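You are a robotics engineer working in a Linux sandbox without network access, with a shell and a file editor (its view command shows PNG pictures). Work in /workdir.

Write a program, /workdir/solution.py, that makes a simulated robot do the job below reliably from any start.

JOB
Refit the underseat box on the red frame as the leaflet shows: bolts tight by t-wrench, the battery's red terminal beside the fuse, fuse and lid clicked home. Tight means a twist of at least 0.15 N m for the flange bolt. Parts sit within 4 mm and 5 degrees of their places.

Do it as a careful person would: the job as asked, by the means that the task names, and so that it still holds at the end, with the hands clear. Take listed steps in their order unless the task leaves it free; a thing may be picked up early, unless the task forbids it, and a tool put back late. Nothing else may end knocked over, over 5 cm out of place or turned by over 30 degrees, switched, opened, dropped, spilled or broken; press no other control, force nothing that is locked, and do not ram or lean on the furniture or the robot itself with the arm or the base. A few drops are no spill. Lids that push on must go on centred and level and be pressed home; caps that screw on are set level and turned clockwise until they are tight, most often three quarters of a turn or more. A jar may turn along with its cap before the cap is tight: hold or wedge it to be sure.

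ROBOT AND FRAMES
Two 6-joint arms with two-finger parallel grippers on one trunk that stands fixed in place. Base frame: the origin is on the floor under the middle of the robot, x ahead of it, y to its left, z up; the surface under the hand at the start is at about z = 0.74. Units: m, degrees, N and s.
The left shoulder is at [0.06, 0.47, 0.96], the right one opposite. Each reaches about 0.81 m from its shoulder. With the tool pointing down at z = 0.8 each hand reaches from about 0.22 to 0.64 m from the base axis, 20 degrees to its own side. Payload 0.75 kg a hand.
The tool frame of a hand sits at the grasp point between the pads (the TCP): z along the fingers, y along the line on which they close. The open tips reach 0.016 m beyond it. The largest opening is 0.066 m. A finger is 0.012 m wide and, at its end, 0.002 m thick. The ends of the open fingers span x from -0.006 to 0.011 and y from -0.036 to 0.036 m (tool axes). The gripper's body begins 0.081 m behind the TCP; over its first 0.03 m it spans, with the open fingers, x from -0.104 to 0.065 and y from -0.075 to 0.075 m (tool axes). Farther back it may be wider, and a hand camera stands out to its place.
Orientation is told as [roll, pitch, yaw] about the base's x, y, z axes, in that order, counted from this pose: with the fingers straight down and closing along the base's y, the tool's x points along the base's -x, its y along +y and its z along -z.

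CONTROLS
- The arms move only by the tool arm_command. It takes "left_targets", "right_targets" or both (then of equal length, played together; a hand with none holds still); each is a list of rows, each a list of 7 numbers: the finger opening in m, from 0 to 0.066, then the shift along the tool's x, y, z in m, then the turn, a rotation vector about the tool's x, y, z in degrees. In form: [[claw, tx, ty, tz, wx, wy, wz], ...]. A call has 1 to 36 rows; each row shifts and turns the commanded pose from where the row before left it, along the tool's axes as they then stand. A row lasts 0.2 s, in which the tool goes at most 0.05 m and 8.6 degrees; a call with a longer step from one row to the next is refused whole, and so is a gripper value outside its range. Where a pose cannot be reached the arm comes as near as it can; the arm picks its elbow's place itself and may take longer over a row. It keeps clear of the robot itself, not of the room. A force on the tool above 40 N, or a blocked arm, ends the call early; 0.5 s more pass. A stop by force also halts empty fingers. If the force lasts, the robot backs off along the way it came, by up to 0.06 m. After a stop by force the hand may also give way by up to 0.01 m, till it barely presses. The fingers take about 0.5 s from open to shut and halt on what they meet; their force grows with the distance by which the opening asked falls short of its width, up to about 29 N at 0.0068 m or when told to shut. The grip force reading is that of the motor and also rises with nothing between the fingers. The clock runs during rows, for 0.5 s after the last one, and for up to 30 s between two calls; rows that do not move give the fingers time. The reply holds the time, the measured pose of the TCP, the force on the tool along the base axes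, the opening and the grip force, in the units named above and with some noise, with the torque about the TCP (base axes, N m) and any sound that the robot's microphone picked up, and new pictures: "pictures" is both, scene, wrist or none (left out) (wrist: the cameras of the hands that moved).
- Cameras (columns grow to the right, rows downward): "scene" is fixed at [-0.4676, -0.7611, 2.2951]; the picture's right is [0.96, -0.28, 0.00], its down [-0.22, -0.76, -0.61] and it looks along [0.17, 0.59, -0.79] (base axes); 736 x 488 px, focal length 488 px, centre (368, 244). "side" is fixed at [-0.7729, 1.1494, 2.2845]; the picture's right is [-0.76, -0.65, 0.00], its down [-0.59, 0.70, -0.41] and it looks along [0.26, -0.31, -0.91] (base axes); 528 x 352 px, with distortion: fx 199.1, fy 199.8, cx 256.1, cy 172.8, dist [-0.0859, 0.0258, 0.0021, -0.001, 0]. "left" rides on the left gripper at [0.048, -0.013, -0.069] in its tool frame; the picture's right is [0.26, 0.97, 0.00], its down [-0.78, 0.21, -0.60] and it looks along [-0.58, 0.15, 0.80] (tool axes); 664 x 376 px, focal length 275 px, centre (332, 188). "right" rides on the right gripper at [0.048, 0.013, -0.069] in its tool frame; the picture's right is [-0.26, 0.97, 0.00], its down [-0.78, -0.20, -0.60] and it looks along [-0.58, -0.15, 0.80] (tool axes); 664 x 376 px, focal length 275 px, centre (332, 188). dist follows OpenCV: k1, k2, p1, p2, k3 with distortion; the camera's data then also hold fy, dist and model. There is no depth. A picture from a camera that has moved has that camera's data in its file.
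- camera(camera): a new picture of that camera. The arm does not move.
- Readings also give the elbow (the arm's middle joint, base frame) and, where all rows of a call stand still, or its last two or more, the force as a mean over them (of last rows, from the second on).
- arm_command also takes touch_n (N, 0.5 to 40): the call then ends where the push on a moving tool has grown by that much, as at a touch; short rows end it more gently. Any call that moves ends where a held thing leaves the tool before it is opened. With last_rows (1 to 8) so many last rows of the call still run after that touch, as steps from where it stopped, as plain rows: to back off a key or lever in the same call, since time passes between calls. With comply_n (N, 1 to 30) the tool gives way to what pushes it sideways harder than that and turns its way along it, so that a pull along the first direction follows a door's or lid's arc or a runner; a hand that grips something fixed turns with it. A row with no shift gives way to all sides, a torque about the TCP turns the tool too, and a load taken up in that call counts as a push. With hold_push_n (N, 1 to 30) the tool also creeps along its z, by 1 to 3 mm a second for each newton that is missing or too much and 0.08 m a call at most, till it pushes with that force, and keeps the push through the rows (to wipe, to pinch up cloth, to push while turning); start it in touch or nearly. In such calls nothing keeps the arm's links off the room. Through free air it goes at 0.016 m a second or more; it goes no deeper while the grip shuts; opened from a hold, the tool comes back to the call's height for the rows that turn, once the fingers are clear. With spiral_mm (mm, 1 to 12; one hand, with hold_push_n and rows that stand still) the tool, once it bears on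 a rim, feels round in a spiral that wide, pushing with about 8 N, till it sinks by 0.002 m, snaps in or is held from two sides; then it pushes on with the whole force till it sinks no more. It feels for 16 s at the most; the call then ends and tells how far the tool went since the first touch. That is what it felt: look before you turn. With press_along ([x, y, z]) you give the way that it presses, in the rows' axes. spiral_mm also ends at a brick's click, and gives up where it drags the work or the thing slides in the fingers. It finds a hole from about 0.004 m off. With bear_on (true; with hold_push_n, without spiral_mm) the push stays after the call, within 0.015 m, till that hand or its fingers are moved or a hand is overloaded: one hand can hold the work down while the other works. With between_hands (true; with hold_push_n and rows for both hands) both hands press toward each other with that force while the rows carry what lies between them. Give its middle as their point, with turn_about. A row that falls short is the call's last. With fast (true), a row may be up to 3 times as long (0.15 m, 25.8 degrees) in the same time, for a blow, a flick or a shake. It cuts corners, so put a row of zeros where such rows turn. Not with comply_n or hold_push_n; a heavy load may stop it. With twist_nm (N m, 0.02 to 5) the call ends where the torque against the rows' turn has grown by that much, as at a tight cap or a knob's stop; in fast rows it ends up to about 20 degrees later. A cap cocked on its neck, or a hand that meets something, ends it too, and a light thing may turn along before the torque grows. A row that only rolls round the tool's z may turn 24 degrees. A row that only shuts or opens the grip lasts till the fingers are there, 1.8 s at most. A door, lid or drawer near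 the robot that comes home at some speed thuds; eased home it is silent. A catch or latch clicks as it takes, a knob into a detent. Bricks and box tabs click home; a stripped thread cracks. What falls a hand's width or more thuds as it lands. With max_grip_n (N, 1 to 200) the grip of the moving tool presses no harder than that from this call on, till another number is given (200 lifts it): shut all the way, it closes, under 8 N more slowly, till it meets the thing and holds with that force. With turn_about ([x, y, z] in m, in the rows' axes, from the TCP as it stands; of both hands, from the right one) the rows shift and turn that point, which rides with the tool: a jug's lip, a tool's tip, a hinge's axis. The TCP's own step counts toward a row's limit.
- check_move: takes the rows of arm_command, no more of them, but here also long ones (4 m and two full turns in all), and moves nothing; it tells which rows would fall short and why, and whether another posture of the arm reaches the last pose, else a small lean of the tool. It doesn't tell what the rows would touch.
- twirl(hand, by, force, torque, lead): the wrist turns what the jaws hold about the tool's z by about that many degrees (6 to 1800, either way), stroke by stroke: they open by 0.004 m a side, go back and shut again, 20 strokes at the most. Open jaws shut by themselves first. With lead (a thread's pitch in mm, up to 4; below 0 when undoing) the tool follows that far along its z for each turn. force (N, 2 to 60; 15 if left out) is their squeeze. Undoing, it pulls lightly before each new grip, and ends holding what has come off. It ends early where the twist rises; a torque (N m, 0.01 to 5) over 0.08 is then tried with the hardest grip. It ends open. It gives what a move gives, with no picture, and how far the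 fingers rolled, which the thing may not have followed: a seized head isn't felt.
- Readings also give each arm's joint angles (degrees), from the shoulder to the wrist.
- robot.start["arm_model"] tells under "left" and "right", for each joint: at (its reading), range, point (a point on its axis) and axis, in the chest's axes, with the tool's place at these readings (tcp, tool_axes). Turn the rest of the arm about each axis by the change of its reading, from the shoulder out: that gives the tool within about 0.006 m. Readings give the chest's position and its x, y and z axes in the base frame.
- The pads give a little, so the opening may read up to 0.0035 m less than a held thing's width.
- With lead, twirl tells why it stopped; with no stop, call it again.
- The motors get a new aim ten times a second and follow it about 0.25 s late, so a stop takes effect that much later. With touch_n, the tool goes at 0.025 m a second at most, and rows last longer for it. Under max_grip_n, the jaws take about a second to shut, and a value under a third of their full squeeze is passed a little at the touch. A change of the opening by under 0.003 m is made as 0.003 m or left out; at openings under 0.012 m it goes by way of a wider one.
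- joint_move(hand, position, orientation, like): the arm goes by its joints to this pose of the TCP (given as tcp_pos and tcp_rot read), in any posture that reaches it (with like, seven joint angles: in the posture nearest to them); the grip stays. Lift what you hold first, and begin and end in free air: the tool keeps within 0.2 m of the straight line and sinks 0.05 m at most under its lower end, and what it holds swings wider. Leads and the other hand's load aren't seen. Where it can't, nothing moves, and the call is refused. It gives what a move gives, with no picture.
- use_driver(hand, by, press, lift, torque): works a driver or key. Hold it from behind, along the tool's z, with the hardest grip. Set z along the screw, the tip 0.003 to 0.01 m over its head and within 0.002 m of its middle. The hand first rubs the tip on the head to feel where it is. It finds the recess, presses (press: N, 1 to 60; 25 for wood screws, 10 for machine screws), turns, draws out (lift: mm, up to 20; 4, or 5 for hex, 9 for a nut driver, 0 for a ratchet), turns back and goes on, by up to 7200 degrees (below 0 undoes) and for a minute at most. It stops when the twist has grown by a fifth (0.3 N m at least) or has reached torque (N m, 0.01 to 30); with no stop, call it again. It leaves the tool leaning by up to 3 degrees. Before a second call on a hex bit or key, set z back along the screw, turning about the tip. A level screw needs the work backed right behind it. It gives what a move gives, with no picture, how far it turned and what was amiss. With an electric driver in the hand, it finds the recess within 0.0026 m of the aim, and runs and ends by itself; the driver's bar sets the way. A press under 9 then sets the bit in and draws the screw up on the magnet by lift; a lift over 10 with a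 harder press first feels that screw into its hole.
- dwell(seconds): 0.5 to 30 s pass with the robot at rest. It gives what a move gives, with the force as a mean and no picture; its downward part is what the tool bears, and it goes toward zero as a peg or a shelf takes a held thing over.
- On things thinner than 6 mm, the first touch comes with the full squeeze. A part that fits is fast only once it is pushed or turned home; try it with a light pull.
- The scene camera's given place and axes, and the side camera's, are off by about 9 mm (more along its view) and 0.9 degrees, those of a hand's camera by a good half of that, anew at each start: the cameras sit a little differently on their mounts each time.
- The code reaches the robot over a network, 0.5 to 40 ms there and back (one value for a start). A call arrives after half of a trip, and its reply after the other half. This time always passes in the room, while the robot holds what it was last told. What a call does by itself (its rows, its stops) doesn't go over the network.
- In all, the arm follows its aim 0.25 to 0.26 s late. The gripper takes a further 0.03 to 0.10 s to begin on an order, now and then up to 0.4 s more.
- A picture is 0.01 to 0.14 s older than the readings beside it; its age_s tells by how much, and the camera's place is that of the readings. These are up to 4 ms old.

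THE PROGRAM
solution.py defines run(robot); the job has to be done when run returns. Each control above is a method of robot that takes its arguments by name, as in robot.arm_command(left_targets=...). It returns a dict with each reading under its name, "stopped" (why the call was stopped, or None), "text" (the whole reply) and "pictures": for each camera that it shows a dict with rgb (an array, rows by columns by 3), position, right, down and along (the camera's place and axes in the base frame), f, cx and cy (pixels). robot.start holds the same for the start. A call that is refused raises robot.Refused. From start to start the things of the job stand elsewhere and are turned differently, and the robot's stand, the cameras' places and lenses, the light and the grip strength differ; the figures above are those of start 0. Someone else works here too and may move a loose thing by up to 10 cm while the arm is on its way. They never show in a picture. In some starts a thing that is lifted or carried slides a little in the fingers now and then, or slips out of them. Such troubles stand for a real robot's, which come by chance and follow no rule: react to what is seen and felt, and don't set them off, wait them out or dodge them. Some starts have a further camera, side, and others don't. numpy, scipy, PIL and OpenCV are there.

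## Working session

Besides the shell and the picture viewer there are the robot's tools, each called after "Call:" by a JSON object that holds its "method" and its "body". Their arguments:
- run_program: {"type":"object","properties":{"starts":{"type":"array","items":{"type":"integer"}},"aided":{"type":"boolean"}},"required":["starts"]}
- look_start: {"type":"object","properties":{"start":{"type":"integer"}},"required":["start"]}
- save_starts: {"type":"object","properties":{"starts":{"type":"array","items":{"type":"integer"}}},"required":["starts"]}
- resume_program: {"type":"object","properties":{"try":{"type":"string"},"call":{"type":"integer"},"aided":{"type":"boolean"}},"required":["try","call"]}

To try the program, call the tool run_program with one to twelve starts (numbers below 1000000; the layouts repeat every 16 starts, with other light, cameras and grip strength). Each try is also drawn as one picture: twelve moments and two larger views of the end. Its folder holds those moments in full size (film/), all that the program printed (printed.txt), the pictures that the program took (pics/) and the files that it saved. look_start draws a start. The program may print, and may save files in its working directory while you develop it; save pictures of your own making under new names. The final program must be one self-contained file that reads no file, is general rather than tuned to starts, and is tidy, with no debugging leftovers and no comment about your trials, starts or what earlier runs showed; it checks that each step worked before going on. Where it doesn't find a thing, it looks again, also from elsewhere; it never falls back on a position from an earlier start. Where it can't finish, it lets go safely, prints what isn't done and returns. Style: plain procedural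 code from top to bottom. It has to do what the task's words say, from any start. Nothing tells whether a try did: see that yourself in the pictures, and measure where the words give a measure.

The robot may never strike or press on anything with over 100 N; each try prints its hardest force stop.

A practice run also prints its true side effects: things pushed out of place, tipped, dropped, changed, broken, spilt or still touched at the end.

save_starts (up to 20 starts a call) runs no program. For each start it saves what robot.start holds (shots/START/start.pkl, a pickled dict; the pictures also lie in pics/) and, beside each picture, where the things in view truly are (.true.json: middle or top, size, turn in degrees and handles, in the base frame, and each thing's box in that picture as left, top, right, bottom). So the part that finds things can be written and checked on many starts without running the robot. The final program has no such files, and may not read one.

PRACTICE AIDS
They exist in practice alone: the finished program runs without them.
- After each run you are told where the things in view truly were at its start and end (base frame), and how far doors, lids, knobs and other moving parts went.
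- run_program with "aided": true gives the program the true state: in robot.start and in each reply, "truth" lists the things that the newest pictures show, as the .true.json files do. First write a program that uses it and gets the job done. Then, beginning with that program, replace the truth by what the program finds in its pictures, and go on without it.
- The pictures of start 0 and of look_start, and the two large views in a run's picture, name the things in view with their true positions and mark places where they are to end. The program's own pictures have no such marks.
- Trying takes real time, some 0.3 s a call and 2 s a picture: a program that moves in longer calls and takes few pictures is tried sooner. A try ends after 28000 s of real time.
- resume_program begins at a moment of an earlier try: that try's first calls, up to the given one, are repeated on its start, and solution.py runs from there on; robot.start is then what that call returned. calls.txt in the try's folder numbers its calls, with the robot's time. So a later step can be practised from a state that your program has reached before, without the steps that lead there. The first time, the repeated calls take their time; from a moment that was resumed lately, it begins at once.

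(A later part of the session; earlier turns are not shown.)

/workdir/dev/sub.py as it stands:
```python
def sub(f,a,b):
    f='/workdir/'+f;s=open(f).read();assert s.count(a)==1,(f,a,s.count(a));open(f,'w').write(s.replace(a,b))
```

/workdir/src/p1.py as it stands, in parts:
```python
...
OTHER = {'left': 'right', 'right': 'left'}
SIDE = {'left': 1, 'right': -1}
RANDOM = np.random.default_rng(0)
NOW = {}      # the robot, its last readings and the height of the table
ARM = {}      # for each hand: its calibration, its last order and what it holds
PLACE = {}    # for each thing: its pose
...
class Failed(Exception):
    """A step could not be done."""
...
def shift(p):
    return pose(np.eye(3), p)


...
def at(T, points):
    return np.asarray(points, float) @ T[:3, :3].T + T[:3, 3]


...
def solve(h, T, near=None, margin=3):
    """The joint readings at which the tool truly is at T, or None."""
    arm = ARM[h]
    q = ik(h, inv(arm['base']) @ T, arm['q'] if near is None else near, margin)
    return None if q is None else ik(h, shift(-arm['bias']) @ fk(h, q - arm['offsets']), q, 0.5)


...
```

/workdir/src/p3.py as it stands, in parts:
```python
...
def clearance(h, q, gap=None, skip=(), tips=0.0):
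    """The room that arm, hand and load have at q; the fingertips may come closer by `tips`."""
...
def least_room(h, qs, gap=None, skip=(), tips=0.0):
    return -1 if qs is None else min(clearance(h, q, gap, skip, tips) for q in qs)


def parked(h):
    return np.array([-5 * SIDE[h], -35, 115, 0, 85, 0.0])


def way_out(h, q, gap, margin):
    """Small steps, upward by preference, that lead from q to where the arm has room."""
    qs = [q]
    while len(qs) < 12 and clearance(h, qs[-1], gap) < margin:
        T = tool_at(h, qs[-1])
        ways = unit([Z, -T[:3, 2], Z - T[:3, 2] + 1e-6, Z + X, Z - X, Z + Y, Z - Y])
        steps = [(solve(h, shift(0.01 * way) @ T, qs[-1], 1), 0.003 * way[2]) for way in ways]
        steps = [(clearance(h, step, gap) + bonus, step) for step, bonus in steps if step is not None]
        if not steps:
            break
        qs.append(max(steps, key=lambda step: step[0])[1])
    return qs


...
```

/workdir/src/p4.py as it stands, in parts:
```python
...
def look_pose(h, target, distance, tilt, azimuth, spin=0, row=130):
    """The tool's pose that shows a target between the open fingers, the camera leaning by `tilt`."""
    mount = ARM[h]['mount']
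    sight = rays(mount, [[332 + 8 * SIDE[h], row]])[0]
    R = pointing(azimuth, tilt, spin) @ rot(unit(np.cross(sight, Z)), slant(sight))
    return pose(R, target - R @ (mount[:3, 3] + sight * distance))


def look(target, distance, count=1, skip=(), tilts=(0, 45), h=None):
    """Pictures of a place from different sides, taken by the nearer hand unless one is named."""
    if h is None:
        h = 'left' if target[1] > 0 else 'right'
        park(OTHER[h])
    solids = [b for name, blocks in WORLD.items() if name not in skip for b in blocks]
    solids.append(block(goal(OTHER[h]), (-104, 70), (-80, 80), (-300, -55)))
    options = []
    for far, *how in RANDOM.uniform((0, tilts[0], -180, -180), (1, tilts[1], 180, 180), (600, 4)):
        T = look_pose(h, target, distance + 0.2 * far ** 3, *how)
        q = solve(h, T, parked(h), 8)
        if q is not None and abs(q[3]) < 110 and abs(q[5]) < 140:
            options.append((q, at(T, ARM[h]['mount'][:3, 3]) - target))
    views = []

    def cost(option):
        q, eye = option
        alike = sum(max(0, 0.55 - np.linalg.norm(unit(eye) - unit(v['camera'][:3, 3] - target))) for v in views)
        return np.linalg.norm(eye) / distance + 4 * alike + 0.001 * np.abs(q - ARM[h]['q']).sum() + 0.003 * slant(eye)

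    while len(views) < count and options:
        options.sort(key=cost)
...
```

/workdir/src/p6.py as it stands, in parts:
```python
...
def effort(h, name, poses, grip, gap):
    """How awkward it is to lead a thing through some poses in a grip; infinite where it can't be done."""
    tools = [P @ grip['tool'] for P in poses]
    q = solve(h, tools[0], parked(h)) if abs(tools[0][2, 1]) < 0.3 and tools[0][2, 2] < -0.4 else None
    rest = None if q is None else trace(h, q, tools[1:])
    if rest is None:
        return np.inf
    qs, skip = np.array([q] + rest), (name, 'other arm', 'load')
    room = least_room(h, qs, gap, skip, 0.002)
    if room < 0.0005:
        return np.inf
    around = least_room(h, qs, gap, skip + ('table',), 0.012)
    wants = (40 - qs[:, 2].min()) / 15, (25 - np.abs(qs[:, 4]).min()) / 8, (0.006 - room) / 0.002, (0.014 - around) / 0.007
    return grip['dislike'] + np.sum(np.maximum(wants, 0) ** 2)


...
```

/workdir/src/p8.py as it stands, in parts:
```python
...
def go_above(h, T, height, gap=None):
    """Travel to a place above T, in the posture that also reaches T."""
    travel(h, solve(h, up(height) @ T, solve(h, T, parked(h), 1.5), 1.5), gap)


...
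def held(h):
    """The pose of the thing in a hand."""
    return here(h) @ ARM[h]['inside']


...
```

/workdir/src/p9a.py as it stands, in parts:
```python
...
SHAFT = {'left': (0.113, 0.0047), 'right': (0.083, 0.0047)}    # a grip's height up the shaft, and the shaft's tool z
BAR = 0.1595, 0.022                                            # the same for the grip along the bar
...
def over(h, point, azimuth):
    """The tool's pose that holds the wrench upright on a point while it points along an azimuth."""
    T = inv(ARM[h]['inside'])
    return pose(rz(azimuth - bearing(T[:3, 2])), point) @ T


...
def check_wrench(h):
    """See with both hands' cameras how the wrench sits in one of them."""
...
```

```bash
cd /workdir; cat src/p9a.py src/p9b.py; cat dev/dbg.py dev/stop.py dev/mk.sh dev/sub.py
```

```text
# --------------------------------------------------------------- the wrench

SHAFT = {'left': (0.113, 0.0047), 'right': (0.083, 0.0047)}    # a grip's height up the shaft, and the shaft's tool z
BAR = 0.1595, 0.022                                            # the same for the grip along the bar
TWIST = 0.28                                                   # N m; a bolt is tight from 0.15 on


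def beside(W, azimuth, height, depth):
    """The pose of a level tool that points along an azimuth and has the wrench at W between its fingers."""
    return W @ tool_on(pointing(azimuth - bearing(W[:3, 0]), 90), Z * height, np.array([PAD[0], 0, depth]))


def over(h, point, azimuth):
    """The tool's pose that holds the wrench upright on a point while it points along an azimuth."""
    T = inv(ARM[h]['inside'])
    return pose(rz(azimuth - bearing(T[:3, 2])), point) @ T


def sweep(h, point):
    """The lowest and the highest azimuth between which a hand can swing round the wrench on a point."""
    spans, q = [[]], parked(h)
    for azimuth in bearing(point - SHOULDER[h]) + np.arange(-87, 88, 3):
        qs = [solve(h, beside(shift(point), azimuth, *where), q, 4) for where in (SHAFT[h], BAR)]
        if all(q is not None and clearance(h, q, 0.066, ('wrench', 'load', 'other arm')) > 0.004 for q in qs):
            spans[-1].append(azimuth)
        else:
            spans.append([])
    span = max(spans, key=len)
    if len(span) < 22:
        raise Failed('the %s hand has no room to turn the wrench' % h)
    return span[0], span[-1]


def swing(h, point, azimuth, gap=None, **options):
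    """Turn the tool about the upright line through a point until it points along an azimuth."""
    T = goal(h)
    by = wrap(azimuth - bearing(T[:3, 2]))
    qs = trace(h, ARM[h]['q'], [about(point, rz(turn)) @ T for turn in np.linspace(0, by, int(abs(by) / 6) + 2)[1:]])
    if qs is None:
        raise Failed('the %s hand cannot swing the wrench' % h)
    return follow(h, qs, gap, **options)


def see_wrench(views, W, spread):
    """The wrench's pose near W, with its bar turned any way."""
    yaws = np.arange(-90, 90, 6)
    scores = [edge_scores(views, WRENCH, W @ pose(rz(yaw)), np.zeros((1, 6)), 3)[0][0] for yaw in yaws]
    W, score = max((refine(views, WRENCH, W @ pose(rz(yaw)), spread, (3, 2, 1, 1, 0, 0))
                    for yaw in yaws[np.argsort(scores)[-3:]]), key=lambda fit: fit[1])
    print('   wrench', desc(W), round(score, 2), NOW['is']('wrench', W))  # DBG
    if score < 0.1:
        raise Failed('the wrench is not seen')
    return W


def watch(h, point, name=None):
    """Bring the other hand's camera to bear on the wrench in a hand, whose socket is near a point.
    A thing there that is known well shows by how much that camera is off."""
    views = look(point + 0.04 * Z, 0.17, 1, (), (50, 90), OTHER[h])
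    if not views:
        raise Failed('the wrench cannot be watched')
    NOW['watch'] = np.eye(4)
    if name:
        P, score = refine(views, kind(name)['model'], PLACE[name], [0.8, 0.8, 0.8, 0, 0, 1], (1, 1, 0, 0, 0))
        print('   watch', ((P - PLACE[name])[:3, 3] * 1000).round(1), round(score, 2), np.linalg.norm(views[0]['camera'][:3, 3] - point).round(3))  # DBG
        if score > 0.15:
            NOW['watch'] = shift((PLACE[name] - P)[:3, 3])
    check_wrench(h)


def check_wrench(h):
    """See with both hands' cameras how the wrench sits in one of them."""
    if not 0.004 < opening(h) < 0.012:
        raise Failed('the wrench is not in the hand')
    other = snap(OTHER[h])
    views = [snap(h), dict(other, camera=NOW['watch'] @ other['camera'])]
    carry(h, 'wrench', inv(here(h)) @ see_wrench(views, held(h), [1.5, 1.5, 2, 1.5, 1.5, 4]))


def grasp_shaft(h):
    """Shut the fingers, which are round the shaft, on the wrench."""
    if not 0.004 < grip(h, 0) < 0.012:
        raise Failed('the fingers missed the wrench')
    I = inv(here(h)) @ PLACE['wrench']
    shaft = at(I, SHAFT[h][0] * Z)
    carry(h, 'wrench', shift(-shaft[1] * Y) @ about(shaft, rz(wrap(180 - bearing(I[:3, 2])))) @ I)


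def reach_wrench(h, azimuth):
    """Come to the upright wrench from the side, and take it by its shaft."""
    T = beside(PLACE['wrench'], azimuth, *SHAFT[h])
    travel(h, solve(h, T @ up(-0.06), solve(h, T, parked(h)), 1.5), 0.066)
    put('wrench', see_wrench([snap(h)], PLACE['wrench'], [1, 1, 0.5, 0.5, 0.5, 4]))
    T = beside(PLACE['wrench'], azimuth, *SHAFT[h])
    line(h, T, 0.026, step=0.008)
    learn(h)
    settle(h, T, tolerance=0.001, lever=0.05, tries=4)
    grasp_shaft(h)


def leave_wrench(h):
    """Open the fingers and back away from the upright wrench."""
    put('wrench', held(h))
    hold(h)
    follow(h, [joints(h)], 0.026)
    line(h, goal(h) @ up(-0.06), step=0.01)


def best_azimuth(h, point):
    """The azimuth from which a hand best comes to the wrench on a point, and lifts it from there."""
    def cost(azimuth):
        T = beside(shift(point), azimuth, *SHAFT[h])
        q = solve(h, T, parked(h), 6)
        way = None if q is None else trace(h, q, [T @ up(-0.03), T @ up(-0.06), T @ up(-0.03), up(0.03) @ T, up(0.07) @ T])
        room = least_room(h, way, 0.066, ('wrench', 'load', 'other arm'))
        return abs(azimuth - radial) - 5000 * min(room, 0.02) + 3 * max(0, 30 - abs(0 if q is None else q[4]))

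    radial = bearing(point - SHOULDER[h])
    return min(radial + np.arange(-100, 101, 10), key=cost)


def get_wrench(h):
    """Have the wrench in a hand: from where it stands, and by way of the other hand if that is nearer to it."""
    if all(ARM[g]['thing'] != 'wrench' for g in HANDS):
        views = look(middle('wrench'), 0.22, 3, ('wrench',), (20, 70))
        put('wrench', see_wrench(views, PLACE['wrench'], [1.5, 1.5, 1, 1, 1, 4]))
        point = PLACE['wrench'][:3, 3]
        if apart(PLACE['stand'], PLACE['wrench']) < 0.02:
            put('stand', refine(views, STAND, PLACE['stand'], [1.5, 1.5, 0.5, 0, 0, 1], solids=WORLD['wrench'])[0])
            print('   stand', desc(PLACE['stand']))  # DBG
        g = 'left' if point[1] > 0 else 'right'
        reach_wrench(g, best_azimuth(g, point))
        line(g, up(0.07) @ goal(g), step=0.008)
    g = OTHER[h]
    if ARM[g]['thing'] == 'wrench':
        point = np.array([0.36, 0, PLACE['box'][2, 3] + 0.15])
        travel(g, solve(g, over(g, point, -65 * SIDE[g]), parked(g)))
        watch(g, point)
        put('wrench', held(g))
        reach_wrench(h, -65 * SIDE[h])
        leave_wrench(g)
        del WORLD['wrench']
        park(g)


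def engage(h, name, azimuth):
    """Set the socket on the head of a bolt, flats to flats, with the hand within 30 degrees of an azimuth."""
    point = at(PLACE[name], 0.0015 * Z)
    W = over(h, point, azimuth) @ ARM[h]['inside']
    go_above(h, W @ inv(ARM[h]['inside']), 0.03)
    watch(h, point, name)
    W = over(h, point, azimuth) @ ARM[h]['inside']
    W = W @ pose(rz(wrap(bearing(PLACE[name][:3, 0]) - bearing(W[:3, 0]), 60)))
    line(h, up(0.025) @ W @ inv(ARM[h]['inside']))
    enter(h, W, 0.0075, 0.008, 0.0013, 0.03, check_wrench)
    put('wrench', W)
    hold(h)
    follow(h, [joints(h)], 0.026)
    park(OTHER[h])
    see_bar(h)


def see_bar(h):
    """Open the hand wide and see how far the wrench on the bolt has been turned clockwise (0 to 180 degrees)."""
    grip(h, 0.066)
    before = PLACE['wrench']
    yaw = bearing(see_wrench([snap(h)], before, [1, 1, 1, 1, 1, 3])[:3, 0])
    put('wrench', pose(rz(yaw), before[:3, 3]))
    return (bearing(before[:3, 0]) - yaw + 25) % 180 - 25


def run_down(h, low, high):
    """Spin the wrench by its shaft, stroke by stroke, until it slips in the fingers."""
    point = PLACE['wrench'][:3, 3]
    for stroke in range(int(3000 / (high - low))):
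        line(h, beside(PLACE['wrench'], bearing(goal(h)[:3, 2]), *SHAFT[h]))
        swing(h, point, high, 0.026)
        learn(h)
        grip(h, 0)
        swing(h, point, low)
        gap = opening(h)  # DBG
        turned = see_bar(h)
        print('   stroke', stroke, round(turned), round(high - low), gap)  # DBG
        if turned < 0.75 * (high - low):
            return
    raise Failed('the bolt does not seat')


def pull_bar(h, azimuth, low):
    """Take the wrench along its bar and turn it toward `low`; tells if the twist came to be enough."""
    point = PLACE['wrench'][:3, 3]
    T = beside(PLACE['wrench'], azimuth, *BAR)
    swing(h, point, azimuth, 0.066)
    line(h, up(SHAFT[h][0] - BAR[0]) @ T)
    line(h, T, step=0.01)
    learn(h)
    settle(h, T, tolerance=0.001, lever=0.05, tries=3)
    if not 0.006 < grip(h, 0) < 0.012:
        raise Failed('the fingers missed the bar')
    ran = swing(h, point, low, twist_nm=TWIST)
    print('   pulled', ran, round(azimuth - bearing(here(h)[:3, 2])), round(azimuth - low), opening(h), NOW['read'][h + '_ft_torque'])  # DBG
    follow(h, [joints(h)], 0.066)
    line(h, beside(PLACE['wrench'], bearing(goal(h)[:3, 2]), SHAFT[h][0], BAR[1]), step=0.01)
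    line(h, beside(PLACE['wrench'], bearing(goal(h)[:3, 2]), *SHAFT[h]))
    see_bar(h)
    return not ran


def lift_wrench(h, azimuth):
    """Take the wrench by its shaft and lift it off the bolt."""
    swing(h, PLACE['wrench'][:3, 3], azimuth, 0.026)
    learn(h)
    settle(h, beside(PLACE['wrench'], azimuth, *SHAFT[h]), tolerance=0.001, lever=0.05, tries=3)
    grasp_shaft(h)
    line(h, up(0.035) @ goal(h), step=0.005)


def tighten(n):
    """Run the n-th bolt down with the wrench, and tighten it by the bar."""
    name = BOLTS[n]
    h = 'left' if PLACE[name][1, 3] > PLACE['box'][1, 3] else 'right'
    get_wrench(h)
    place = PLACE[name][:2, 3]
    seated = np.r_[place, hole('box', n, COLLAR_TOP)[2]]
    low, high = sweep(h, seated)
    centre = (low + high) / 2
    print('   sweep', low, high)  # DBG
    engage(h, name, centre)
    run_down(h, max(low, centre - 57), min(high, centre + 57))
    put('wrench', pose(PLACE['wrench'][:3, :3], seated + 0.0015 * Z))
    for attempt in range(8):
        put(name, pose(PLACE['wrench'][:3, :3] @ rz(5), seated))
        azimuth = low + (bearing(PLACE['wrench'][:3, 0]) - low) % 180
        if not low + 40 < azimuth < high:
            turn = -60 if azimuth - 60 > low + 40 and azimuth - 60 < high else 60
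            lift_wrench(h, centre - turn / 2)
            engage(h, name, centre + turn / 2)
        elif pull_bar(h, azimuth, max(low, azimuth - 60)):
            lift_wrench(h, centre)
            return
    raise Failed('the %s does not get tight' % name)


def return_wrench():
    h = 'left' if PLACE['stand'][1, 3] > 0 else 'right'
    get_wrench(h)
    point = at(PLACE['stand'], STAND_FLOOR * MM * Z)
    azimuth = best_azimuth(h, point)
    go_above(h, over(h, point, azimuth), 0.07)
    watch(h, point + 0.05 * Z, 'stand')
    W = over(h, point, azimuth) @ ARM[h]['inside']
    T = enter(h, W, (STAND_TOP - STAND_FLOOR) * MM, 0.008, 0.0016, 0.1, check_wrench)
    line(h, up(0.001) @ T, step=0.006)
    print('   in stand', desc(inv(W) @ held(h)), NOW['spy'](h))  # DBG
    leave_wrench(h)
    if see_wrench([snap(h)], W, [1, 1, 2, 1.5, 1.5, 3])[2, 3] > point[2] + 0.01:
        raise Failed('the wrench does not stand in its stand')


# ------------------------------------------------------------------ the job

def recover():
    """After a mishap: put down what is held, or note where it was lost, and get the hands clear."""
    for name in ('unseen', 'astray'):
        WORLD.pop(name, None)
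    for h in HANDS:
        name = ARM[h]['thing']
        if name and opening(h) < 0.0015:
            PLACE[name] = up(NOW['table'] - held(h)[2, 3]) @ held(h)
            hold(h)
        elif name and name != 'wrench':
            places = rest_places(name, held(h)[:3, 3])
            put_down(h, (places + [where_taken(h)])[ways_on(h, [], places, 0).argmin()])
        if not ARM[h]['thing']:
            grip(h, min(opening(h) + 0.012, 0.066))
            park(h)


STEPS = [('finding the things', explore, ()), ('the box on the frame', fit_box, ()),
         ('lining up the box', line_up_box, ()),
         *[('starting %s' % name, start_bolt, (n,)) for n, name in enumerate(BOLTS)],
         *[('tightening %s' % name, tighten, (n,)) for n, name in enumerate(BOLTS)],
         ('the wrench back in its stand', return_wrench, ()),
         ('the battery', fit_battery, ()), ('the fuse', fit_fuse, ()), ('the lid', fit_lid, ())]


def do(step, arguments):
    """Do a step, trying again after a mishap; tells if it got done."""
    for attempt in range(5):
        NOW['chance'] = attempt
        try:
            if attempt:
                recover()
            step(*arguments)
            return True
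        except (Failed, NOW['robot'].Refused) as trouble:
            print('Trouble:', trouble)
    return False


def run(robot):
    begin(robot)
    left = list(STEPS)
    while left and do(*left[0][1:]):
        left.pop(0)
    do(recover, ())
    print('Not done: ' + ', '.join(what for what, _, _ in left) if left else 'Done.')
import pickle,time,traceback
np.set_printoptions(suppress=True,linewidth=200,precision=3)
import builtins
_DBG=open('debug.txt','w',buffering=1)
def print(*a,**k):
    builtins.print(*a,file=_DBG)
    if a and str(a[0]).startswith(('Not done','Done','RESULT')): builtins.print(*[str(x)[:600] for x in a])
    if a and a[0]=='Trouble:': TROUBLES.append(str(a[1])[:70])
TROUBLES=[];LOG=[];EXTRA=[];PICS=[];SEEN=set()
_call,_snap=call,snap
def call(control,**kw):
    r=_call(control,**kw)
    if 'truth' in r: NOW['truth']=r['truth']
    for l in r['text'].split('\n'):
        k=l.split(':')[0]
        if not any(s in k for s in('_tcp','_force','_torque','_gap','_joint','_elbow','chest','allow a turn','mean force','age_s','camera','picture','taken','stops so far')) and k!='t' and l.strip(): print('   [%d %s] %s'%(BASE[0]+len(LOG)+1,control,l[:300]))
    LOG.append((control,kw,{k:v for k,v in r.items() if k not in('pictures',)}))
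    return r
def snap(h):
    v=_snap(h);v['call']=len(LOG);v['truth']=NOW.get('truth');v['t']=NOW['read']['t'];v['other']=joints(OTHER[h]);PICS.append({k:x for k,x in v.items() if k not in('rgb','free')});return v
def dump():
    pickle.dump(dict(log=LOG,pics=PICS,arm=ARM,world=WORLD,place=PLACE,extra=EXTRA,now={k:v for k,v in NOW.items() if k not in('robot','is','spy')}),open('log.pkl','wb'))
def desc(T): return '%s tilt %.1f az %.1f yaw %.1f'%((T[:3,3]*1000).round(1),slant(T[:3,2]),bearing(T[:3,2]),bearing(T[:3,0]))
def show(tag,h):
    r=NOW['read'];print('[%d]'%len(LOG),tag,'t',r['t'],'pad',(at(here(h),PAD)*1000).round(1),'miss',((at(here(h),PAD)-at(goal(h),PAD))*1000).round(1),'dq',(joints(h)-ARM[h]['q']).round(1),'F',r[h+'_wrist_force'],'M',r[h+'_ft_torque'],'gap',r[h+'_finger_gap'],r[h+'_finger_force'])
def tell(*names):
    for t in NOW.get('truth') or []:
        if any(n in t['name'] for n in names): print('   truth',t['name'],t['centre'],t['yaw'],t['tilt'],{k:v for k,v in t.items() if k not in('name','centre','yaw','tilt','size','box','foot_top_z')})
_settle=settle
def settle(h,T,point=PAD,*a,**k):
    n=len(LOG);r=_settle(h,T,point,*a,**k)
    print('   settle',r,len(LOG)-n,((at(here(h),point)-at(T,point))*1000).round(1),rvec((here(h)@inv(T))[:3,:3]).round(1));return r
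NAMES={'box':'underseat box','battery':'slim battery','lid':'battery lid','fuse':'fuse block','bolt':'flange bolt','wrench':'short t-wrench'}
def truly(name,P):
    "nearest true thing of that kind in the recent pictures"
    n=name.split()[0];m=KIND[n]['model']['points'];c=at(P,(m.min(0)+m.max(0))/2)
    for v in PICS[::-1][:12]:
        L=[(np.linalg.norm(c-t['centre']),i,t) for i,t in enumerate(v['truth'] or []) if t['name']==NAMES[n]]
        if L and min(L)[0]<0.03:
            t=min(L)[2];return '| TRUE off %s yaw %.0f tilt %.0f'%(((c-t['centre'])*1000).round(1),t['yaw'],t['tilt'])
    return '| none'
def spy(h):
    if 'truth' not in NOW: return ''
    snap(h);return truly(ARM[h]['thing'],held(h))
NOW['is']=truly;NOW['spy']=spy
import glob,os
BASE=[0];STOP=[99];TRIES=[9]
_do=do
def state(): return dict(arm=ARM,world=WORLD,place=PLACE,fitted=FITTED,threads={n:(p,[{k:v[k] for k in('hand','q')} for v in V]) for n,(p,V) in THREADS.items()},now={k:v for k,v in NOW.items() if k not in('robot','is','spy')},random=RANDOM.bit_generator.state)
def do(step,arguments):
    k=next((i for i,s in enumerate(STEPS) if s[1:]==(step,arguments)),-1)
    if k>=0:
        call('dwell',seconds=0.5)
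        pickle.dump(dict(state(),k=k,calls=BASE[0]+len(LOG)),open('ck_%02d.pkl'%k,'wb'))
    print('== step',k,STEPS[k][0] if k>=0 else 'end','call',BASE[0]+len(LOG),'t',NOW['read']['t'],'cpu %.0f'%time.process_time(),'pics',len(PICS),time.strftime('%H:%M:%S'))
    if k>=STOP[0]: return False
    def traced(*a):
        try: step(*a)
        except Failed: print(''.join(traceback.format_exc().splitlines(True)[3::2][:0]),[f.name for f in traceback.extract_tb(sys.exc_info()[2])]);raise
    n=[0]
    def limited(*a):
        n[0]+=1
        if n[0]>TRIES[0] and k>=0: raise KeyboardInterrupt
        traced(*a)
    try: return _do(limited,arguments)
    except KeyboardInterrupt: return False
import sys
_run,_begin=run,begin
def resume(robot):
    for f in sorted(glob.glob('/workdir/runs/*/ck_*.pkl'),key=os.path.getmtime)[::-1]:
        D=pickle.load(open(f,'rb'));r=D['now']['read']
        if abs(r['t']-robot.start['t'])<0.35 and np.abs(np.subtract(r['left_tcp_pos'],robot.start['left_tcp_pos'])).max()<0.002:
            ARM.update(D['arm']);WORLD.update(D['world']);PLACE.update(D['place']);FITTED.update(D['fitted']);THREADS.update(D.get('threads',{}));NOW.update(D['now']);RANDOM.bit_generator.state=D['random']
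            NOW.update(robot=robot,read=robot.start);cv2.setNumThreads(1);BASE[0]=D['calls'];print('resumed',f);return D['k']
    raise RuntimeError('no checkpoint at %s'%robot.start['t'])
def run(robot):
    try:
        if robot.start['t']==0: return _run(robot)
        left=STEPS[resume(robot):]
        while left and do(*left[0][1:]): left.pop(0)
        do(recover,())
        print('Not done: '+left[0][0] if left else 'Done.')
    except BaseException: print(traceback.format_exc());raise
    finally:
        print('RESULT t',NOW['read']['t'],'cpu %.0f'%time.process_time(),'calls',len(LOG),'pics',len(PICS),'troubles',TROUBLES);dump()
STOP[0]=12;TRIES[0]=1
#!/bin/bash
# usage: mk.sh [dev modules...]  -> solution.py = src/p*.py + dev modules
cd /workdir; f=""; for a in "$@"; do f="$f dev/$a.py"; done; cat src/p*.py $f > solution.py; python -c "import ast;ast.parse(open('solution.py').read())"
def sub(f,a,b):
    f='/workdir/'+f;s=open(f).read();assert s.count(a)==1,(f,a,s.count(a));open(f,'w').write(s.replace(a,b))
```

```bash
cd /workdir; cat > tmp/ed.py <<'EOF'
exec(open('/workdir/dev/sub.py').read())
sub('src/p3.py','''def way_out(h''','''def posture(h, T, margin=3):
    """The usual posture for a pose of the tool, or None."""
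    return solve(h, T, parked(h) * [1, 1, 1, 1, -T[2, 2], 1], margin)


def way_out(h''')
sub('src/p6.py',"solve(h, tools[0], parked(h)) if","posture(h, tools[0]) if")
sub('src/p8.py',"solve(h, T, parked(h), 1.5), 1.5)","posture(h, T, 1.5), 1.5)")
sub('src/p8.py',"solve(h, T, parked(h)), 1.5)","posture(h, T), 1.5)")
sub('src/p9a.py','''    spans, q = [[]], parked(h)
''','''    spans = [[]]
''')
sub('src/p9a.py','''        qs = [solve(h, beside(shift(point), azimuth, *where), q, 4) for where in (SHAFT[h], BAR)]
        if all(q is not None and clearance(h, q, 0.066, ('wrench', 'load', 'other arm')) > 0.004 for q in qs):
''','''        qs = [posture(h, beside(shift(point), azimuth, *where), 4) for where in (SHAFT[h], BAR)]
        if all(q is not None and q[4] < -12 and clearance(h, q, 0.066, UNLADEN) > 0.004 for q in qs):
''')
sub('src/p9a.py','''

def beside(W''','''UNLADEN = 'wrench', 'load', 'other arm'                        # left out when the room round the wrench is judged


def beside(W''')
sub('src/p9a.py',"least_room(h, way, 0.066, ('wrench', 'load', 'other arm'))","least_room(h, way, 0.066, UNLADEN)")
sub('src/p9a.py',"solve(h, T, parked(h)), 1.5), 0.066)","posture(h, T), 1.5), 0.066)")
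sub('src/p9a.py',"q = solve(h, T, parked(h), 6)","q = posture(h, T, 6)")
sub('src/p9a.py',"solve(g, over(g, point, -65 * SIDE[g]), parked(g))","posture(g, over(g, point, -65 * SIDE[g]))")
sub('src/p9a.py','''    """The wrench's pose near W, with its bar turned any way."""
    yaws = np.arange(-90, 90, 6)
''','''    """The wrench's pose near W; its bar may be turned any way, unless `spread` leaves no doubt of that."""
    yaws = np.arange(-90, 90, 6) if spread[5] else np.zeros(1)
''')
sub('src/p9a.py','''    views = look(point + 0.04 * Z, 0.17, 1, (), (50, 90), OTHER[h])
    if not views:
        raise Failed('the wrench cannot be watched')
    NOW['watch'] = np.eye(4)
    if name:
''','''    NOW['watch'] = np.eye(4)
    if not look(at(held(h), 0.09 * Z), 0.26, 1, (), (40, 80), OTHER[h]):
        raise Failed('the wrench cannot be watched')
    check_wrench(h, 4)
    if name:
        views = look(point + 0.04 * Z, 0.17, 1, (), (50, 90), OTHER[h])
''')
sub('src/p9a.py','''            NOW['watch'] = shift((PLACE[name] - P)[:3, 3])
    check_wrench(h)
''','''            NOW['watch'] = shift((PLACE[name] - P)[:3, 3])
        check_wrench(h)
''')
sub('src/p9a.py',"def check_wrench(h):","def check_wrench(h, turn=0):")
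sub('src/p9a.py',"[1.5, 1.5, 2, 1.5, 1.5, 4]))","[1.5, 1.5, 2, 1.5, 1.5, turn]))")
EOF
python tmp/ed.py; echo 'STOP[0]=12;TRIES[0]=1' > dev/stop.py; dev/mk.sh dbg stop; sed -n 1,12p src/p9a.py; tail -30 runs/047*/debug.txt
```

```text
# --------------------------------------------------------------- the wrench

SHAFT = {'left': (0.113, 0.0047), 'right': (0.083, 0.0047)}    # a grip's height up the shaft, and the shaft's tool z
BAR = 0.1595, 0.022                                            # the same for the grip along the bar
TWIST = 0.28                                                   # N m; a bolt is tight from 0.15 on
UNLADEN = 'wrench', 'load', 'other arm'                        # left out when the room round the wrench is judged


def beside(W, azimuth, height, depth):
    """The pose of a level tool that points along an azimuth and has the wrench at W between its fingers."""
   wrench [445.1 232.  871.8] tilt 0.8 az -71.2 yaw -44.7 0.43 | TRUE off [ 0.5 -1.   2.8] yaw 135 tilt 0
   stroke 7 111 114 0.0066
   wrench [445.7 231.5 870. ] tilt 0.3 az -84.0 yaw 37.5 0.5 | TRUE off [ 0.7 -0.9  2. ] yaw 38 tilt 0
   stroke 8 98 114 0.0066
   wrench [444.7 232.  869.6] tilt 0.4 az 1.1 yaw 105.6 0.5 | TRUE off [ 0.3 -0.   1.6] yaw -75 tilt 0
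   stroke 9 112 114 0.0066
   wrench [445.5 231.4 869.9] tilt 0.6 az -67.9 yaw 173.8 0.51 | TRUE off [ 0.8 -1.4  1.8] yaw 174 tilt 0
   stroke 10 112 114 0.0066
   wrench [444.5 232.2 870.1] tilt 0.7 az -44.0 yaw -122.2 0.5 | TRUE off [ 0.3 -0.6  3.1] yaw 58 tilt 0
   stroke 11 116 114 0.0066
   wrench [445.3 231.8 870. ] tilt 0.8 az -63.5 yaw -55.1 0.41 | TRUE off [ 0.8 -1.3  3. ] yaw -55 tilt 0
   stroke 12 113 114 0.0066
   wrench [445.2 231.9 871.3] tilt 1.6 az -69.6 yaw 29.7 0.5 | TRUE off [ 1.  -2.3  4.2] yaw -150 tilt 0
   stroke 13 95 114 0.0056
   wrench [445.4 231.6 871.1] tilt 1.1 az -72.7 yaw 105.8 0.48 | TRUE off [ 0.9 -1.9  5.1] yaw 107 tilt 0
   stroke 14 104 114 0.0063
   wrench [445.2 231.6 870.2] tilt 1.4 az -65.1 yaw -179.2 0.52 | TRUE off [ 1.  -2.2  4.2] yaw 0 tilt 0
   stroke 15 105 114 0.0066
   wrench [445.5 232.6 870.5] tilt 1.3 az -76.0 yaw -105.2 0.49 | TRUE off [ 0.9 -1.3  4.4] yaw -105 tilt 0
   stroke 16 106 114 0.0066
   wrench [445.8 231.9 870. ] tilt 0.9 az -81.4 yaw -37.3 0.47 | TRUE off [ 1.  -1.4  4. ] yaw 143 tilt 0
   stroke 17 112 114 0.0063
   wrench [445.  232.3 869.7] tilt 1.1 az -69.9 yaw -51.8 0.43 | TRUE off [ 0.5 -1.2  3.7] yaw 128 tilt 0
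   stroke 18 14 114 0.0059
   settle True 3 [ 0.5 -0.   0.5] [ 0.2 -0.  -0.4]
 ['traced', 'tighten', 'pull_bar', 'swing']
Trouble: the left hand cannot swing the wrench
== step -1 end call 657 t 1355.7 cpu 4 pics 31 06:48:58
Not done: tightening bolt 1
RESULT t 1357.9 cpu 4 calls 166 pics 31 troubles ['the left hand cannot swing the wrench']
```

Call:
{"method": "resume_program", "body": {"try": "045_start0", "call": 493, "aided": true}}

```text
start 0: the program ran to its end; ended at 2395 s after 703 calls; force stops 0; side effects: tub wrench is still touched; picture: runs/048_start0/film.png
truly, at the start (base frame, m): underseat box middle [0.55, -0.319, 0.795], turned -29.0 degrees; slim battery middle [0.544, 0.352, 0.787], turned -114.0 degrees; flange bolt middle [0.442, 0.474, 0.747], turned -140.0 degrees; flange bolt middle [0.388, 0.484, 0.755], turned -108.0 degrees; flange bolt middle [0.429, 0.415, 0.747], turned 37.0 degrees; fuse block middle [0.307, 0.223, 0.748], turned -166.0 degrees; battery lid middle [0.597, 0.506, 0.749], turned 169.0 degrees; short t-wrench middle [0.395, 0.54, 0.83], turned 0.0 degrees; leaflet middle [0.794, 0.387, 0.873], turned -88.0 degrees
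truly, at the end (base frame, m): underseat box middle [0.495, 0.051, 0.809], turned -90.0 degrees; slim battery middle [0.544, 0.352, 0.787], turned -114.0 degrees; flange bolt middle [0.41, -0.132, 0.863], turned 95.0 degrees; fuse block middle [0.307, 0.223, 0.748], turned -166.0 degrees; battery lid middle [0.597, 0.506, 0.749], turned 169.0 degrees; short t-wrench middle [0.393, 0.539, 0.9], turned 35.0 degrees; lid middle [0.243, -0.661, 1.121], turned 177.0 degrees; spray can middle [0.243, -0.661, 1.037], turned 177.0 degrees; coolant bottle middle [0.382, -0.657, 1.059], turned 176.0 degrees; motor oil bottle middle [0.094, -0.655, 1.059], turned -180.0 degrees; lid middle [0.094, -0.655, 1.163], turned -180.0 degrees; motor oil bottle middle [-0.044, -0.655, 1.059], turned 177.0 degrees; leaflet middle [0.794, 0.387, 0.873], turned -88.0 degrees
Not done: the wrench back in its stand
RESULT t 2394.9 cpu 17 calls 703 pics 138 troubles ['the wrench cannot be watched']
```

```bash
cd /workdir; grep -v "^   wrench\|settle" runs/048*/debug.txt | cut -c1-220
```

```text
resumed /workdir/runs/045_start0/ck_07.pkl
== step 7 tightening bolt 1 call 494 t 1008.2 cpu 0 pics 0 06:52:46
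   stand [395.6 540.5 739.9] tilt 0.0 az 0.0 yaw -0.1
   sweep -103.70874726396883 40.291252736031176
   watch [-0.1 -0.1 -0.3] 0.22 0.2
   enter 0 0 [-0.8 -0.2  0.1] tilt 0.1 az 30.8 yaw -0.1 | TRUE off [ 0.4 -0.7 -0.1] yaw -91 tilt 0
   stroke 0 110 114 0.008
   stroke 1 104 114 0.0063
   stroke 2 104 114 0.0063
   stroke 3 110 114 0.0066
   stroke 4 112 114 0.0066
   stroke 5 109 114 0.0066
   stroke 6 104 114 0.0066
   stroke 7 105 114 0.0063
   stroke 8 106 114 0.0066
   stroke 9 114 114 0.007
   stroke 10 111 114 0.0063
   stroke 11 104 114 0.0066
   stroke 12 109 114 0.0066
   stroke 13 106 114 0.0066
   stroke 14 110 114 0.007
   stroke 15 110 114 0.0066
   stroke 16 105 114 0.0066
   stroke 17 104 114 0.0063
   stroke 18 6 114 0.0059
   [652 arm_command] stopped in row 7 (left hand): the torque grew by the amount asked; the commanded pose is now the measured one
   pulled False 32 52 0.0091 [0.2, 0.1, 0.46]
== step 8 tightening bolt 2 call 665 t 1365.7 cpu 5 pics 32 06:55:14
   sweep -104.14378953811638 48.85621046188362
   watch [0.5 0.2 0.5] 0.18 0.178
   enter 0 0 [0.9 2.8 7.6] tilt 1.0 az -137.6 yaw 0.4 | TRUE off [ 1.8 -0.2 -0. ] yaw 121 tilt 0
   enter -0.6 0 [-0.3  0.2  1.5] tilt 0.2 az -55.4 yaw 0.1 | TRUE off [ 0.3 -0.1  0.8] yaw 120 tilt 0
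   stroke 0 109 114 0.0066
   stroke 1 111 114 0.0066
   stroke 2 114 114 0.0066
   stroke 3 108 114 0.0063
   stroke 4 111 114 0.0063
   stroke 5 114 114 0.0066
   stroke 6 112 114 0.0066
   stroke 7 113 114 0.0066
   stroke 8 111 114 0.0066
   stroke 9 114 114 0.0066
   stroke 10 108 114 0.0066
   stroke 11 112 114 0.0066
   stroke 12 109 114 0.0066
   stroke 13 109 114 0.0066
   stroke 14 111 114 0.0066
   stroke 15 111 114 0.0066
   stroke 16 107 114 0.0066
   stroke 17 54 114 0.0056
   [810 arm_command] stopped in row 8 (left hand): the torque grew by the amount asked; the commanded pose is now the measured one
   pulled False 40 60 0.0095 [0.11, 0.13, 0.5]
== step 9 tightening bolt 3 call 822 t 1675.7 cpu 8 pics 62 06:57:24
   sweep -30.990126782541125 119.00987321745887
   watch [ 0.5  0.5 -0.4] 0.19 0.197
   enter 0 0 [-1.5  0.8  6. ] tilt 1.0 az -37.4 yaw 0.2 | TRUE off [-0.2 -0.8 -1.3] yaw -104 tilt 1
   enter -0.6 0 [-2.1 -0.7  6.9] tilt 1.3 az -36.2 yaw 0.4 | TRUE off [-0.9 -1.1 -0.4] yaw -104 tilt 1
   enter -0.5500000000000002 -0.9526279441628825 [0.5 1.1 0.3] tilt 0.1 az -19.9 yaw 0.1 | TRUE off [-0.5 -0.1  0.1] yaw -104 tilt 1
   stroke 0 114 114 0.0063
   stroke 1 109 114 0.0063
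   stroke 2 111 114 0.0066
   stroke 3 112 114 0.0088
   stroke 4 112 114 0.0063
   stroke 5 116 114 0.0088
   stroke 6 109 114 0.0088
   stroke 7 113 114 0.008
   stroke 8 99 114 0.0063
   stroke 9 103 114 0.0063
   stroke 10 114 114 0.0066
   stroke 11 110 114 0.0088
   stroke 12 106 114 0.0088
   stroke 13 110 114 0.0088
   stroke 14 114 114 0.0088
   stroke 15 110 114 0.0088
   stroke 16 110 114 0.008
   stroke 17 68 114 0.0063
   [993 arm_command] stopped in row 7 (right hand): the torque grew by the amount asked; the commanded pose is now the measured one
   pulled False 33 60 0.0091 [0.18, 0.02, 0.26]
== step 10 tightening bolt 4 call 1003 t 2022.3 cpu 12 pics 99 06:59:36
   sweep -35.9761617075178 102.0238382924822
   watch [ 0.3 -0.4  0.2] 0.19 0.193
   enter 0 0 [ 0.1 -0.4  2.1] tilt 0.3 az 96.2 yaw -0.1 | TRUE off [ 0.6 -0.1 -1.4] yaw 95 tilt 1
   stroke 0 103 114 0.0063
   stroke 1 111 114 0.0066
   stroke 2 112 114 0.0088
   stroke 3 108 114 0.0063
   stroke 4 114 114 0.0063
   stroke 5 111 114 0.0088
   stroke 6 111 114 0.0063
   stroke 7 110 114 0.0066
   stroke 8 111 114 0.0063
   stroke 9 112 114 0.0066
   stroke 10 105 114 0.0066
   stroke 11 110 114 0.0066
   stroke 12 113 114 0.0066
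   stroke 13 108 114 0.0063
   stroke 14 103 114 0.0063
   stroke 15 113 114 0.0063
   stroke 16 111 114 0.0088
   stroke 17 71 114 0.0059
   watch [-0.7  1.  -1. ] 0.19 0.19
   enter 0 0 [ 0.5 -1.1  1.5] tilt 0.3 az 58.2 yaw 0.4 | TRUE off [ 0.5 -0.7  1. ] yaw -97 tilt 1
   [1169 arm_command] stopped in row 7 (right hand): the torque grew by the amount asked; the commanded pose is now the measured one
   pulled False 35 60 0.0091 [-0.02, 0.03, 0.18]
== step 11 the wrench back in its stand call 1181 t 2362.2 cpu 16 pics 134 07:02:06
 ['traced', 'return_wrench', 'watch']
Trouble: the wrench cannot be watched
== step -1 end call 1195 t 2393.8 cpu 17 pics 138 07:02:22
Not done: the wrench back in its stand
RESULT t 2394.9 cpu 17 calls 703 pics 138 troubles ['the wrench cannot be watched']
```

View /workdir/runs/048_start0/film.png

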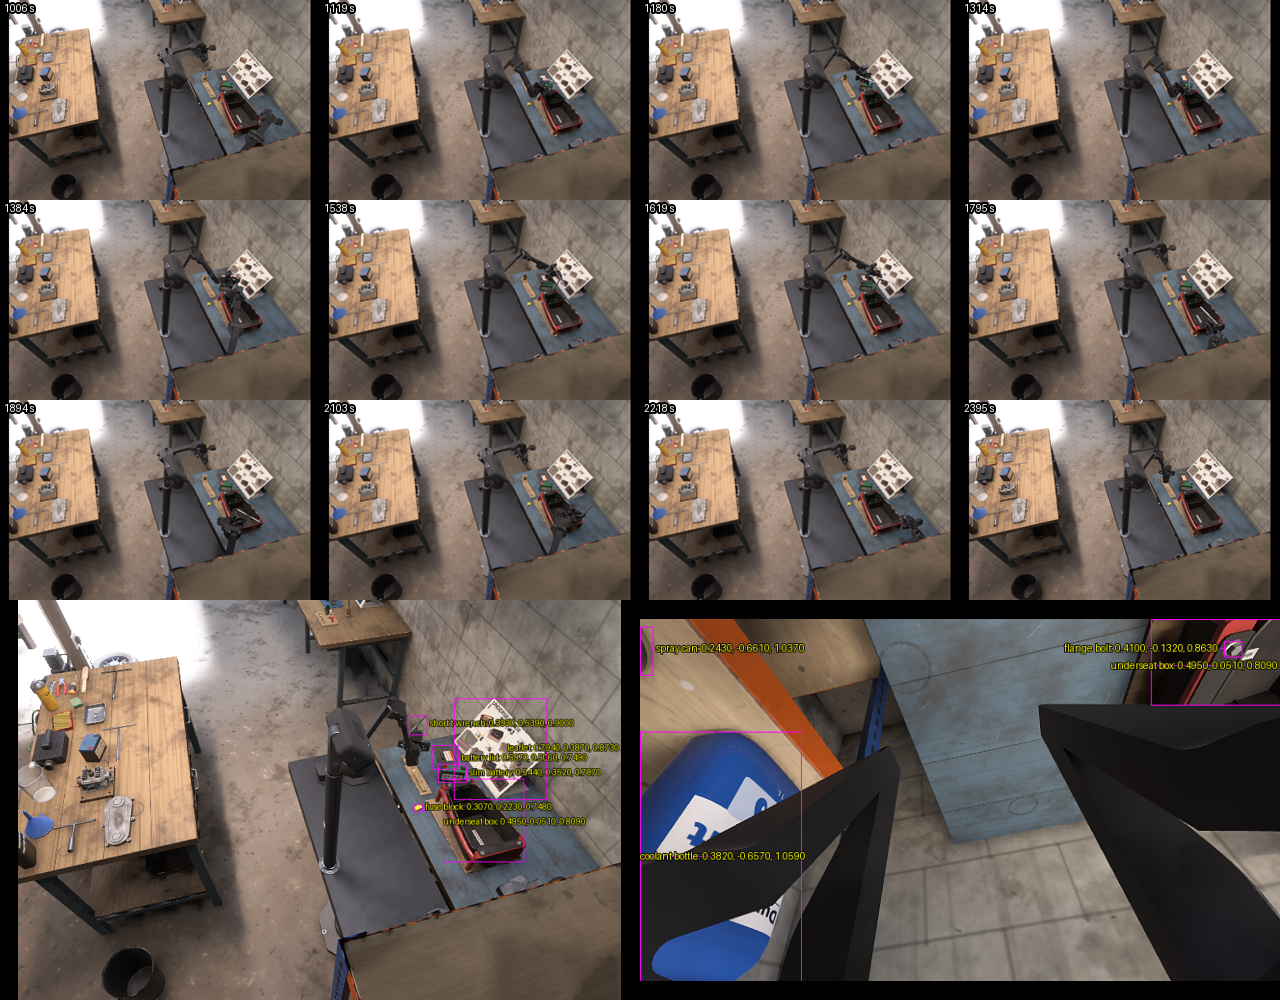

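```bash
cd /workdir; grep -B3 -A2 "pulled" runs/048*/debug.txt | grep -v settle| cut -c1-200; cat > tmp/ed.py <<'EOF'
exec(open('/workdir/dev/sub.py').read())
sub('src/p4.py','''    for far, *how in RANDOM.uniform((0, tilts[0], -180, -180), (1, tilts[1], 180, 180), (600, 4)):
        T = look_pose(h, target, distance + 0.2 * far ** 3, *how)
        q = solve(h, T, parked(h), 8)
        if q is not None and abs(q[3]) < 110 and abs(q[5]) < 140:
            options.append((q, at(T, ARM[h]['mount'][:3, 3]) - target))
''','''    for n, (far, *how) in enumerate(RANDOM.uniform((0, tilts[0], -180, -180), (1, tilts[1], 180, 180), (3000, 4))):
        if n > 600 and len(options) > 30:
            break
        T = look_pose(h, target, distance + (0.2 * far ** 3 if n < 1200 else 0.4 * far), *how)
        q = solve(h, T, parked(h), 8)
        if q is not None and abs(q[3]) < 110 and abs(q[5]) < 140:
            options.append((q, at(T, ARM[h]['mount'][:3, 3]) - target))
''')
EOF
python tmp/ed.py; echo 'STOP[0]=99;TRIES[0]=1' > dev/stop.py; dev/mk.sh dbg stop
```

```text
   stroke 18 6 114 0.0059
   [652 arm_command] stopped in row 7 (left hand): the torque grew by the amount asked; the commanded pose is now the measured one
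   pulled False 32 52 0.0091 [0.2, 0.1, 0.46]
   wrench [445.6 232.1 865.4] tilt 0.3 az 156.2 yaw -77.0 0.49 | TRUE off [ 0.2  0.3 -0.6] yaw 103 tilt 0
--
   stroke 17 54 114 0.0056
   [810 arm_command] stopped in row 8 (left hand): the torque grew by the amount asked; the commanded pose is now the measured one
   pulled False 40 60 0.0095 [0.11, 0.13, 0.5]
   wrench [545.3 231.6 865. ] tilt 0.5 az 123.2 yaw -50.2 0.56 | TRUE off [-0.1  0.2 -1. ] yaw -50 tilt 0
--
   stroke 17 68 114 0.0063
   [993 arm_command] stopped in row 7 (right hand): the torque grew by the amount asked; the commanded pose is now the measured one
   pulled False 33 60 0.0091 [0.18, 0.02, 0.26]
   wrench [ 409.8 -132.8  864.5] tilt 0.5 az -76.2 yaw 90.6 0.53 | TRUE off [-0.  -1.6 -1.5] yaw 89 tilt 0
--
   wrench [ 579.5 -132.7  866.4] tilt 1.5 az 10.3 yaw 83.4 0.57 | TRUE off [ 0.6 -0.3  0.4] yaw -97 tilt 1
   [1169 arm_command] stopped in row 7 (right hand): the torque grew by the amount asked; the commanded pose is now the measured one
   pulled False 35 60 0.0091 [-0.02, 0.03, 0.18]
   wrench [ 580.1 -132.8  865.5] tilt 0.1 az 168.1 yaw 53.7 0.56 | TRUE off [-0.  -0.8 -0.5] yaw -126 tilt 0
```

Call:
{"method": "resume_program", "body": {"try": "048_start0", "call": 1181, "aided": true}}

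```text
start 0: the program ran to its end; ended at 2398 s after 17 calls; force stops 0; side effects: tub wrench is still touched; picture: runs/049_start0/film.png
truly, at the start (base frame, m): underseat box middle [0.55, -0.319, 0.795], turned -29.0 degrees; slim battery middle [0.544, 0.352, 0.787], turned -114.0 degrees; flange bolt middle [0.442, 0.474, 0.747], turned -140.0 degrees; flange bolt middle [0.388, 0.484, 0.755], turned -108.0 degrees; flange bolt middle [0.429, 0.415, 0.747], turned 37.0 degrees; fuse block middle [0.307, 0.223, 0.748], turned -166.0 degrees; battery lid middle [0.597, 0.506, 0.749], turned 169.0 degrees; short t-wrench middle [0.395, 0.54, 0.83], turned 0.0 degrees; leaflet middle [0.794, 0.387, 0.873], turned -88.0 degrees
truly, at the end (base frame, m): underseat box middle [0.495, 0.051, 0.809], turned -90.0 degrees; slim battery middle [0.544, 0.352, 0.787], turned -114.0 degrees; flange bolt middle [0.41, -0.132, 0.863], turned 95.0 degrees; fuse block middle [0.307, 0.223, 0.748], turned -166.0 degrees; battery lid middle [0.597, 0.506, 0.749], turned 169.0 degrees; short t-wrench middle [0.394, 0.538, 0.899], turned 15.0 degrees; lid middle [0.243, -0.661, 1.121], turned 177.0 degrees; spray can middle [0.243, -0.661, 1.037], turned 177.0 degrees; coolant bottle middle [0.382, -0.657, 1.059], turned 176.0 degrees; motor oil bottle middle [0.094, -0.655, 1.059], turned -180.0 degrees; motor oil bottle middle [-0.044, -0.655, 1.059], turned 177.0 degrees; leaflet middle [0.794, 0.387, 0.873], turned -88.0 degrees
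Not done: the wrench back in its stand
RESULT t 2398.5 cpu 2 calls 17 pics 4 troubles ['the wrench cannot be watched']
```

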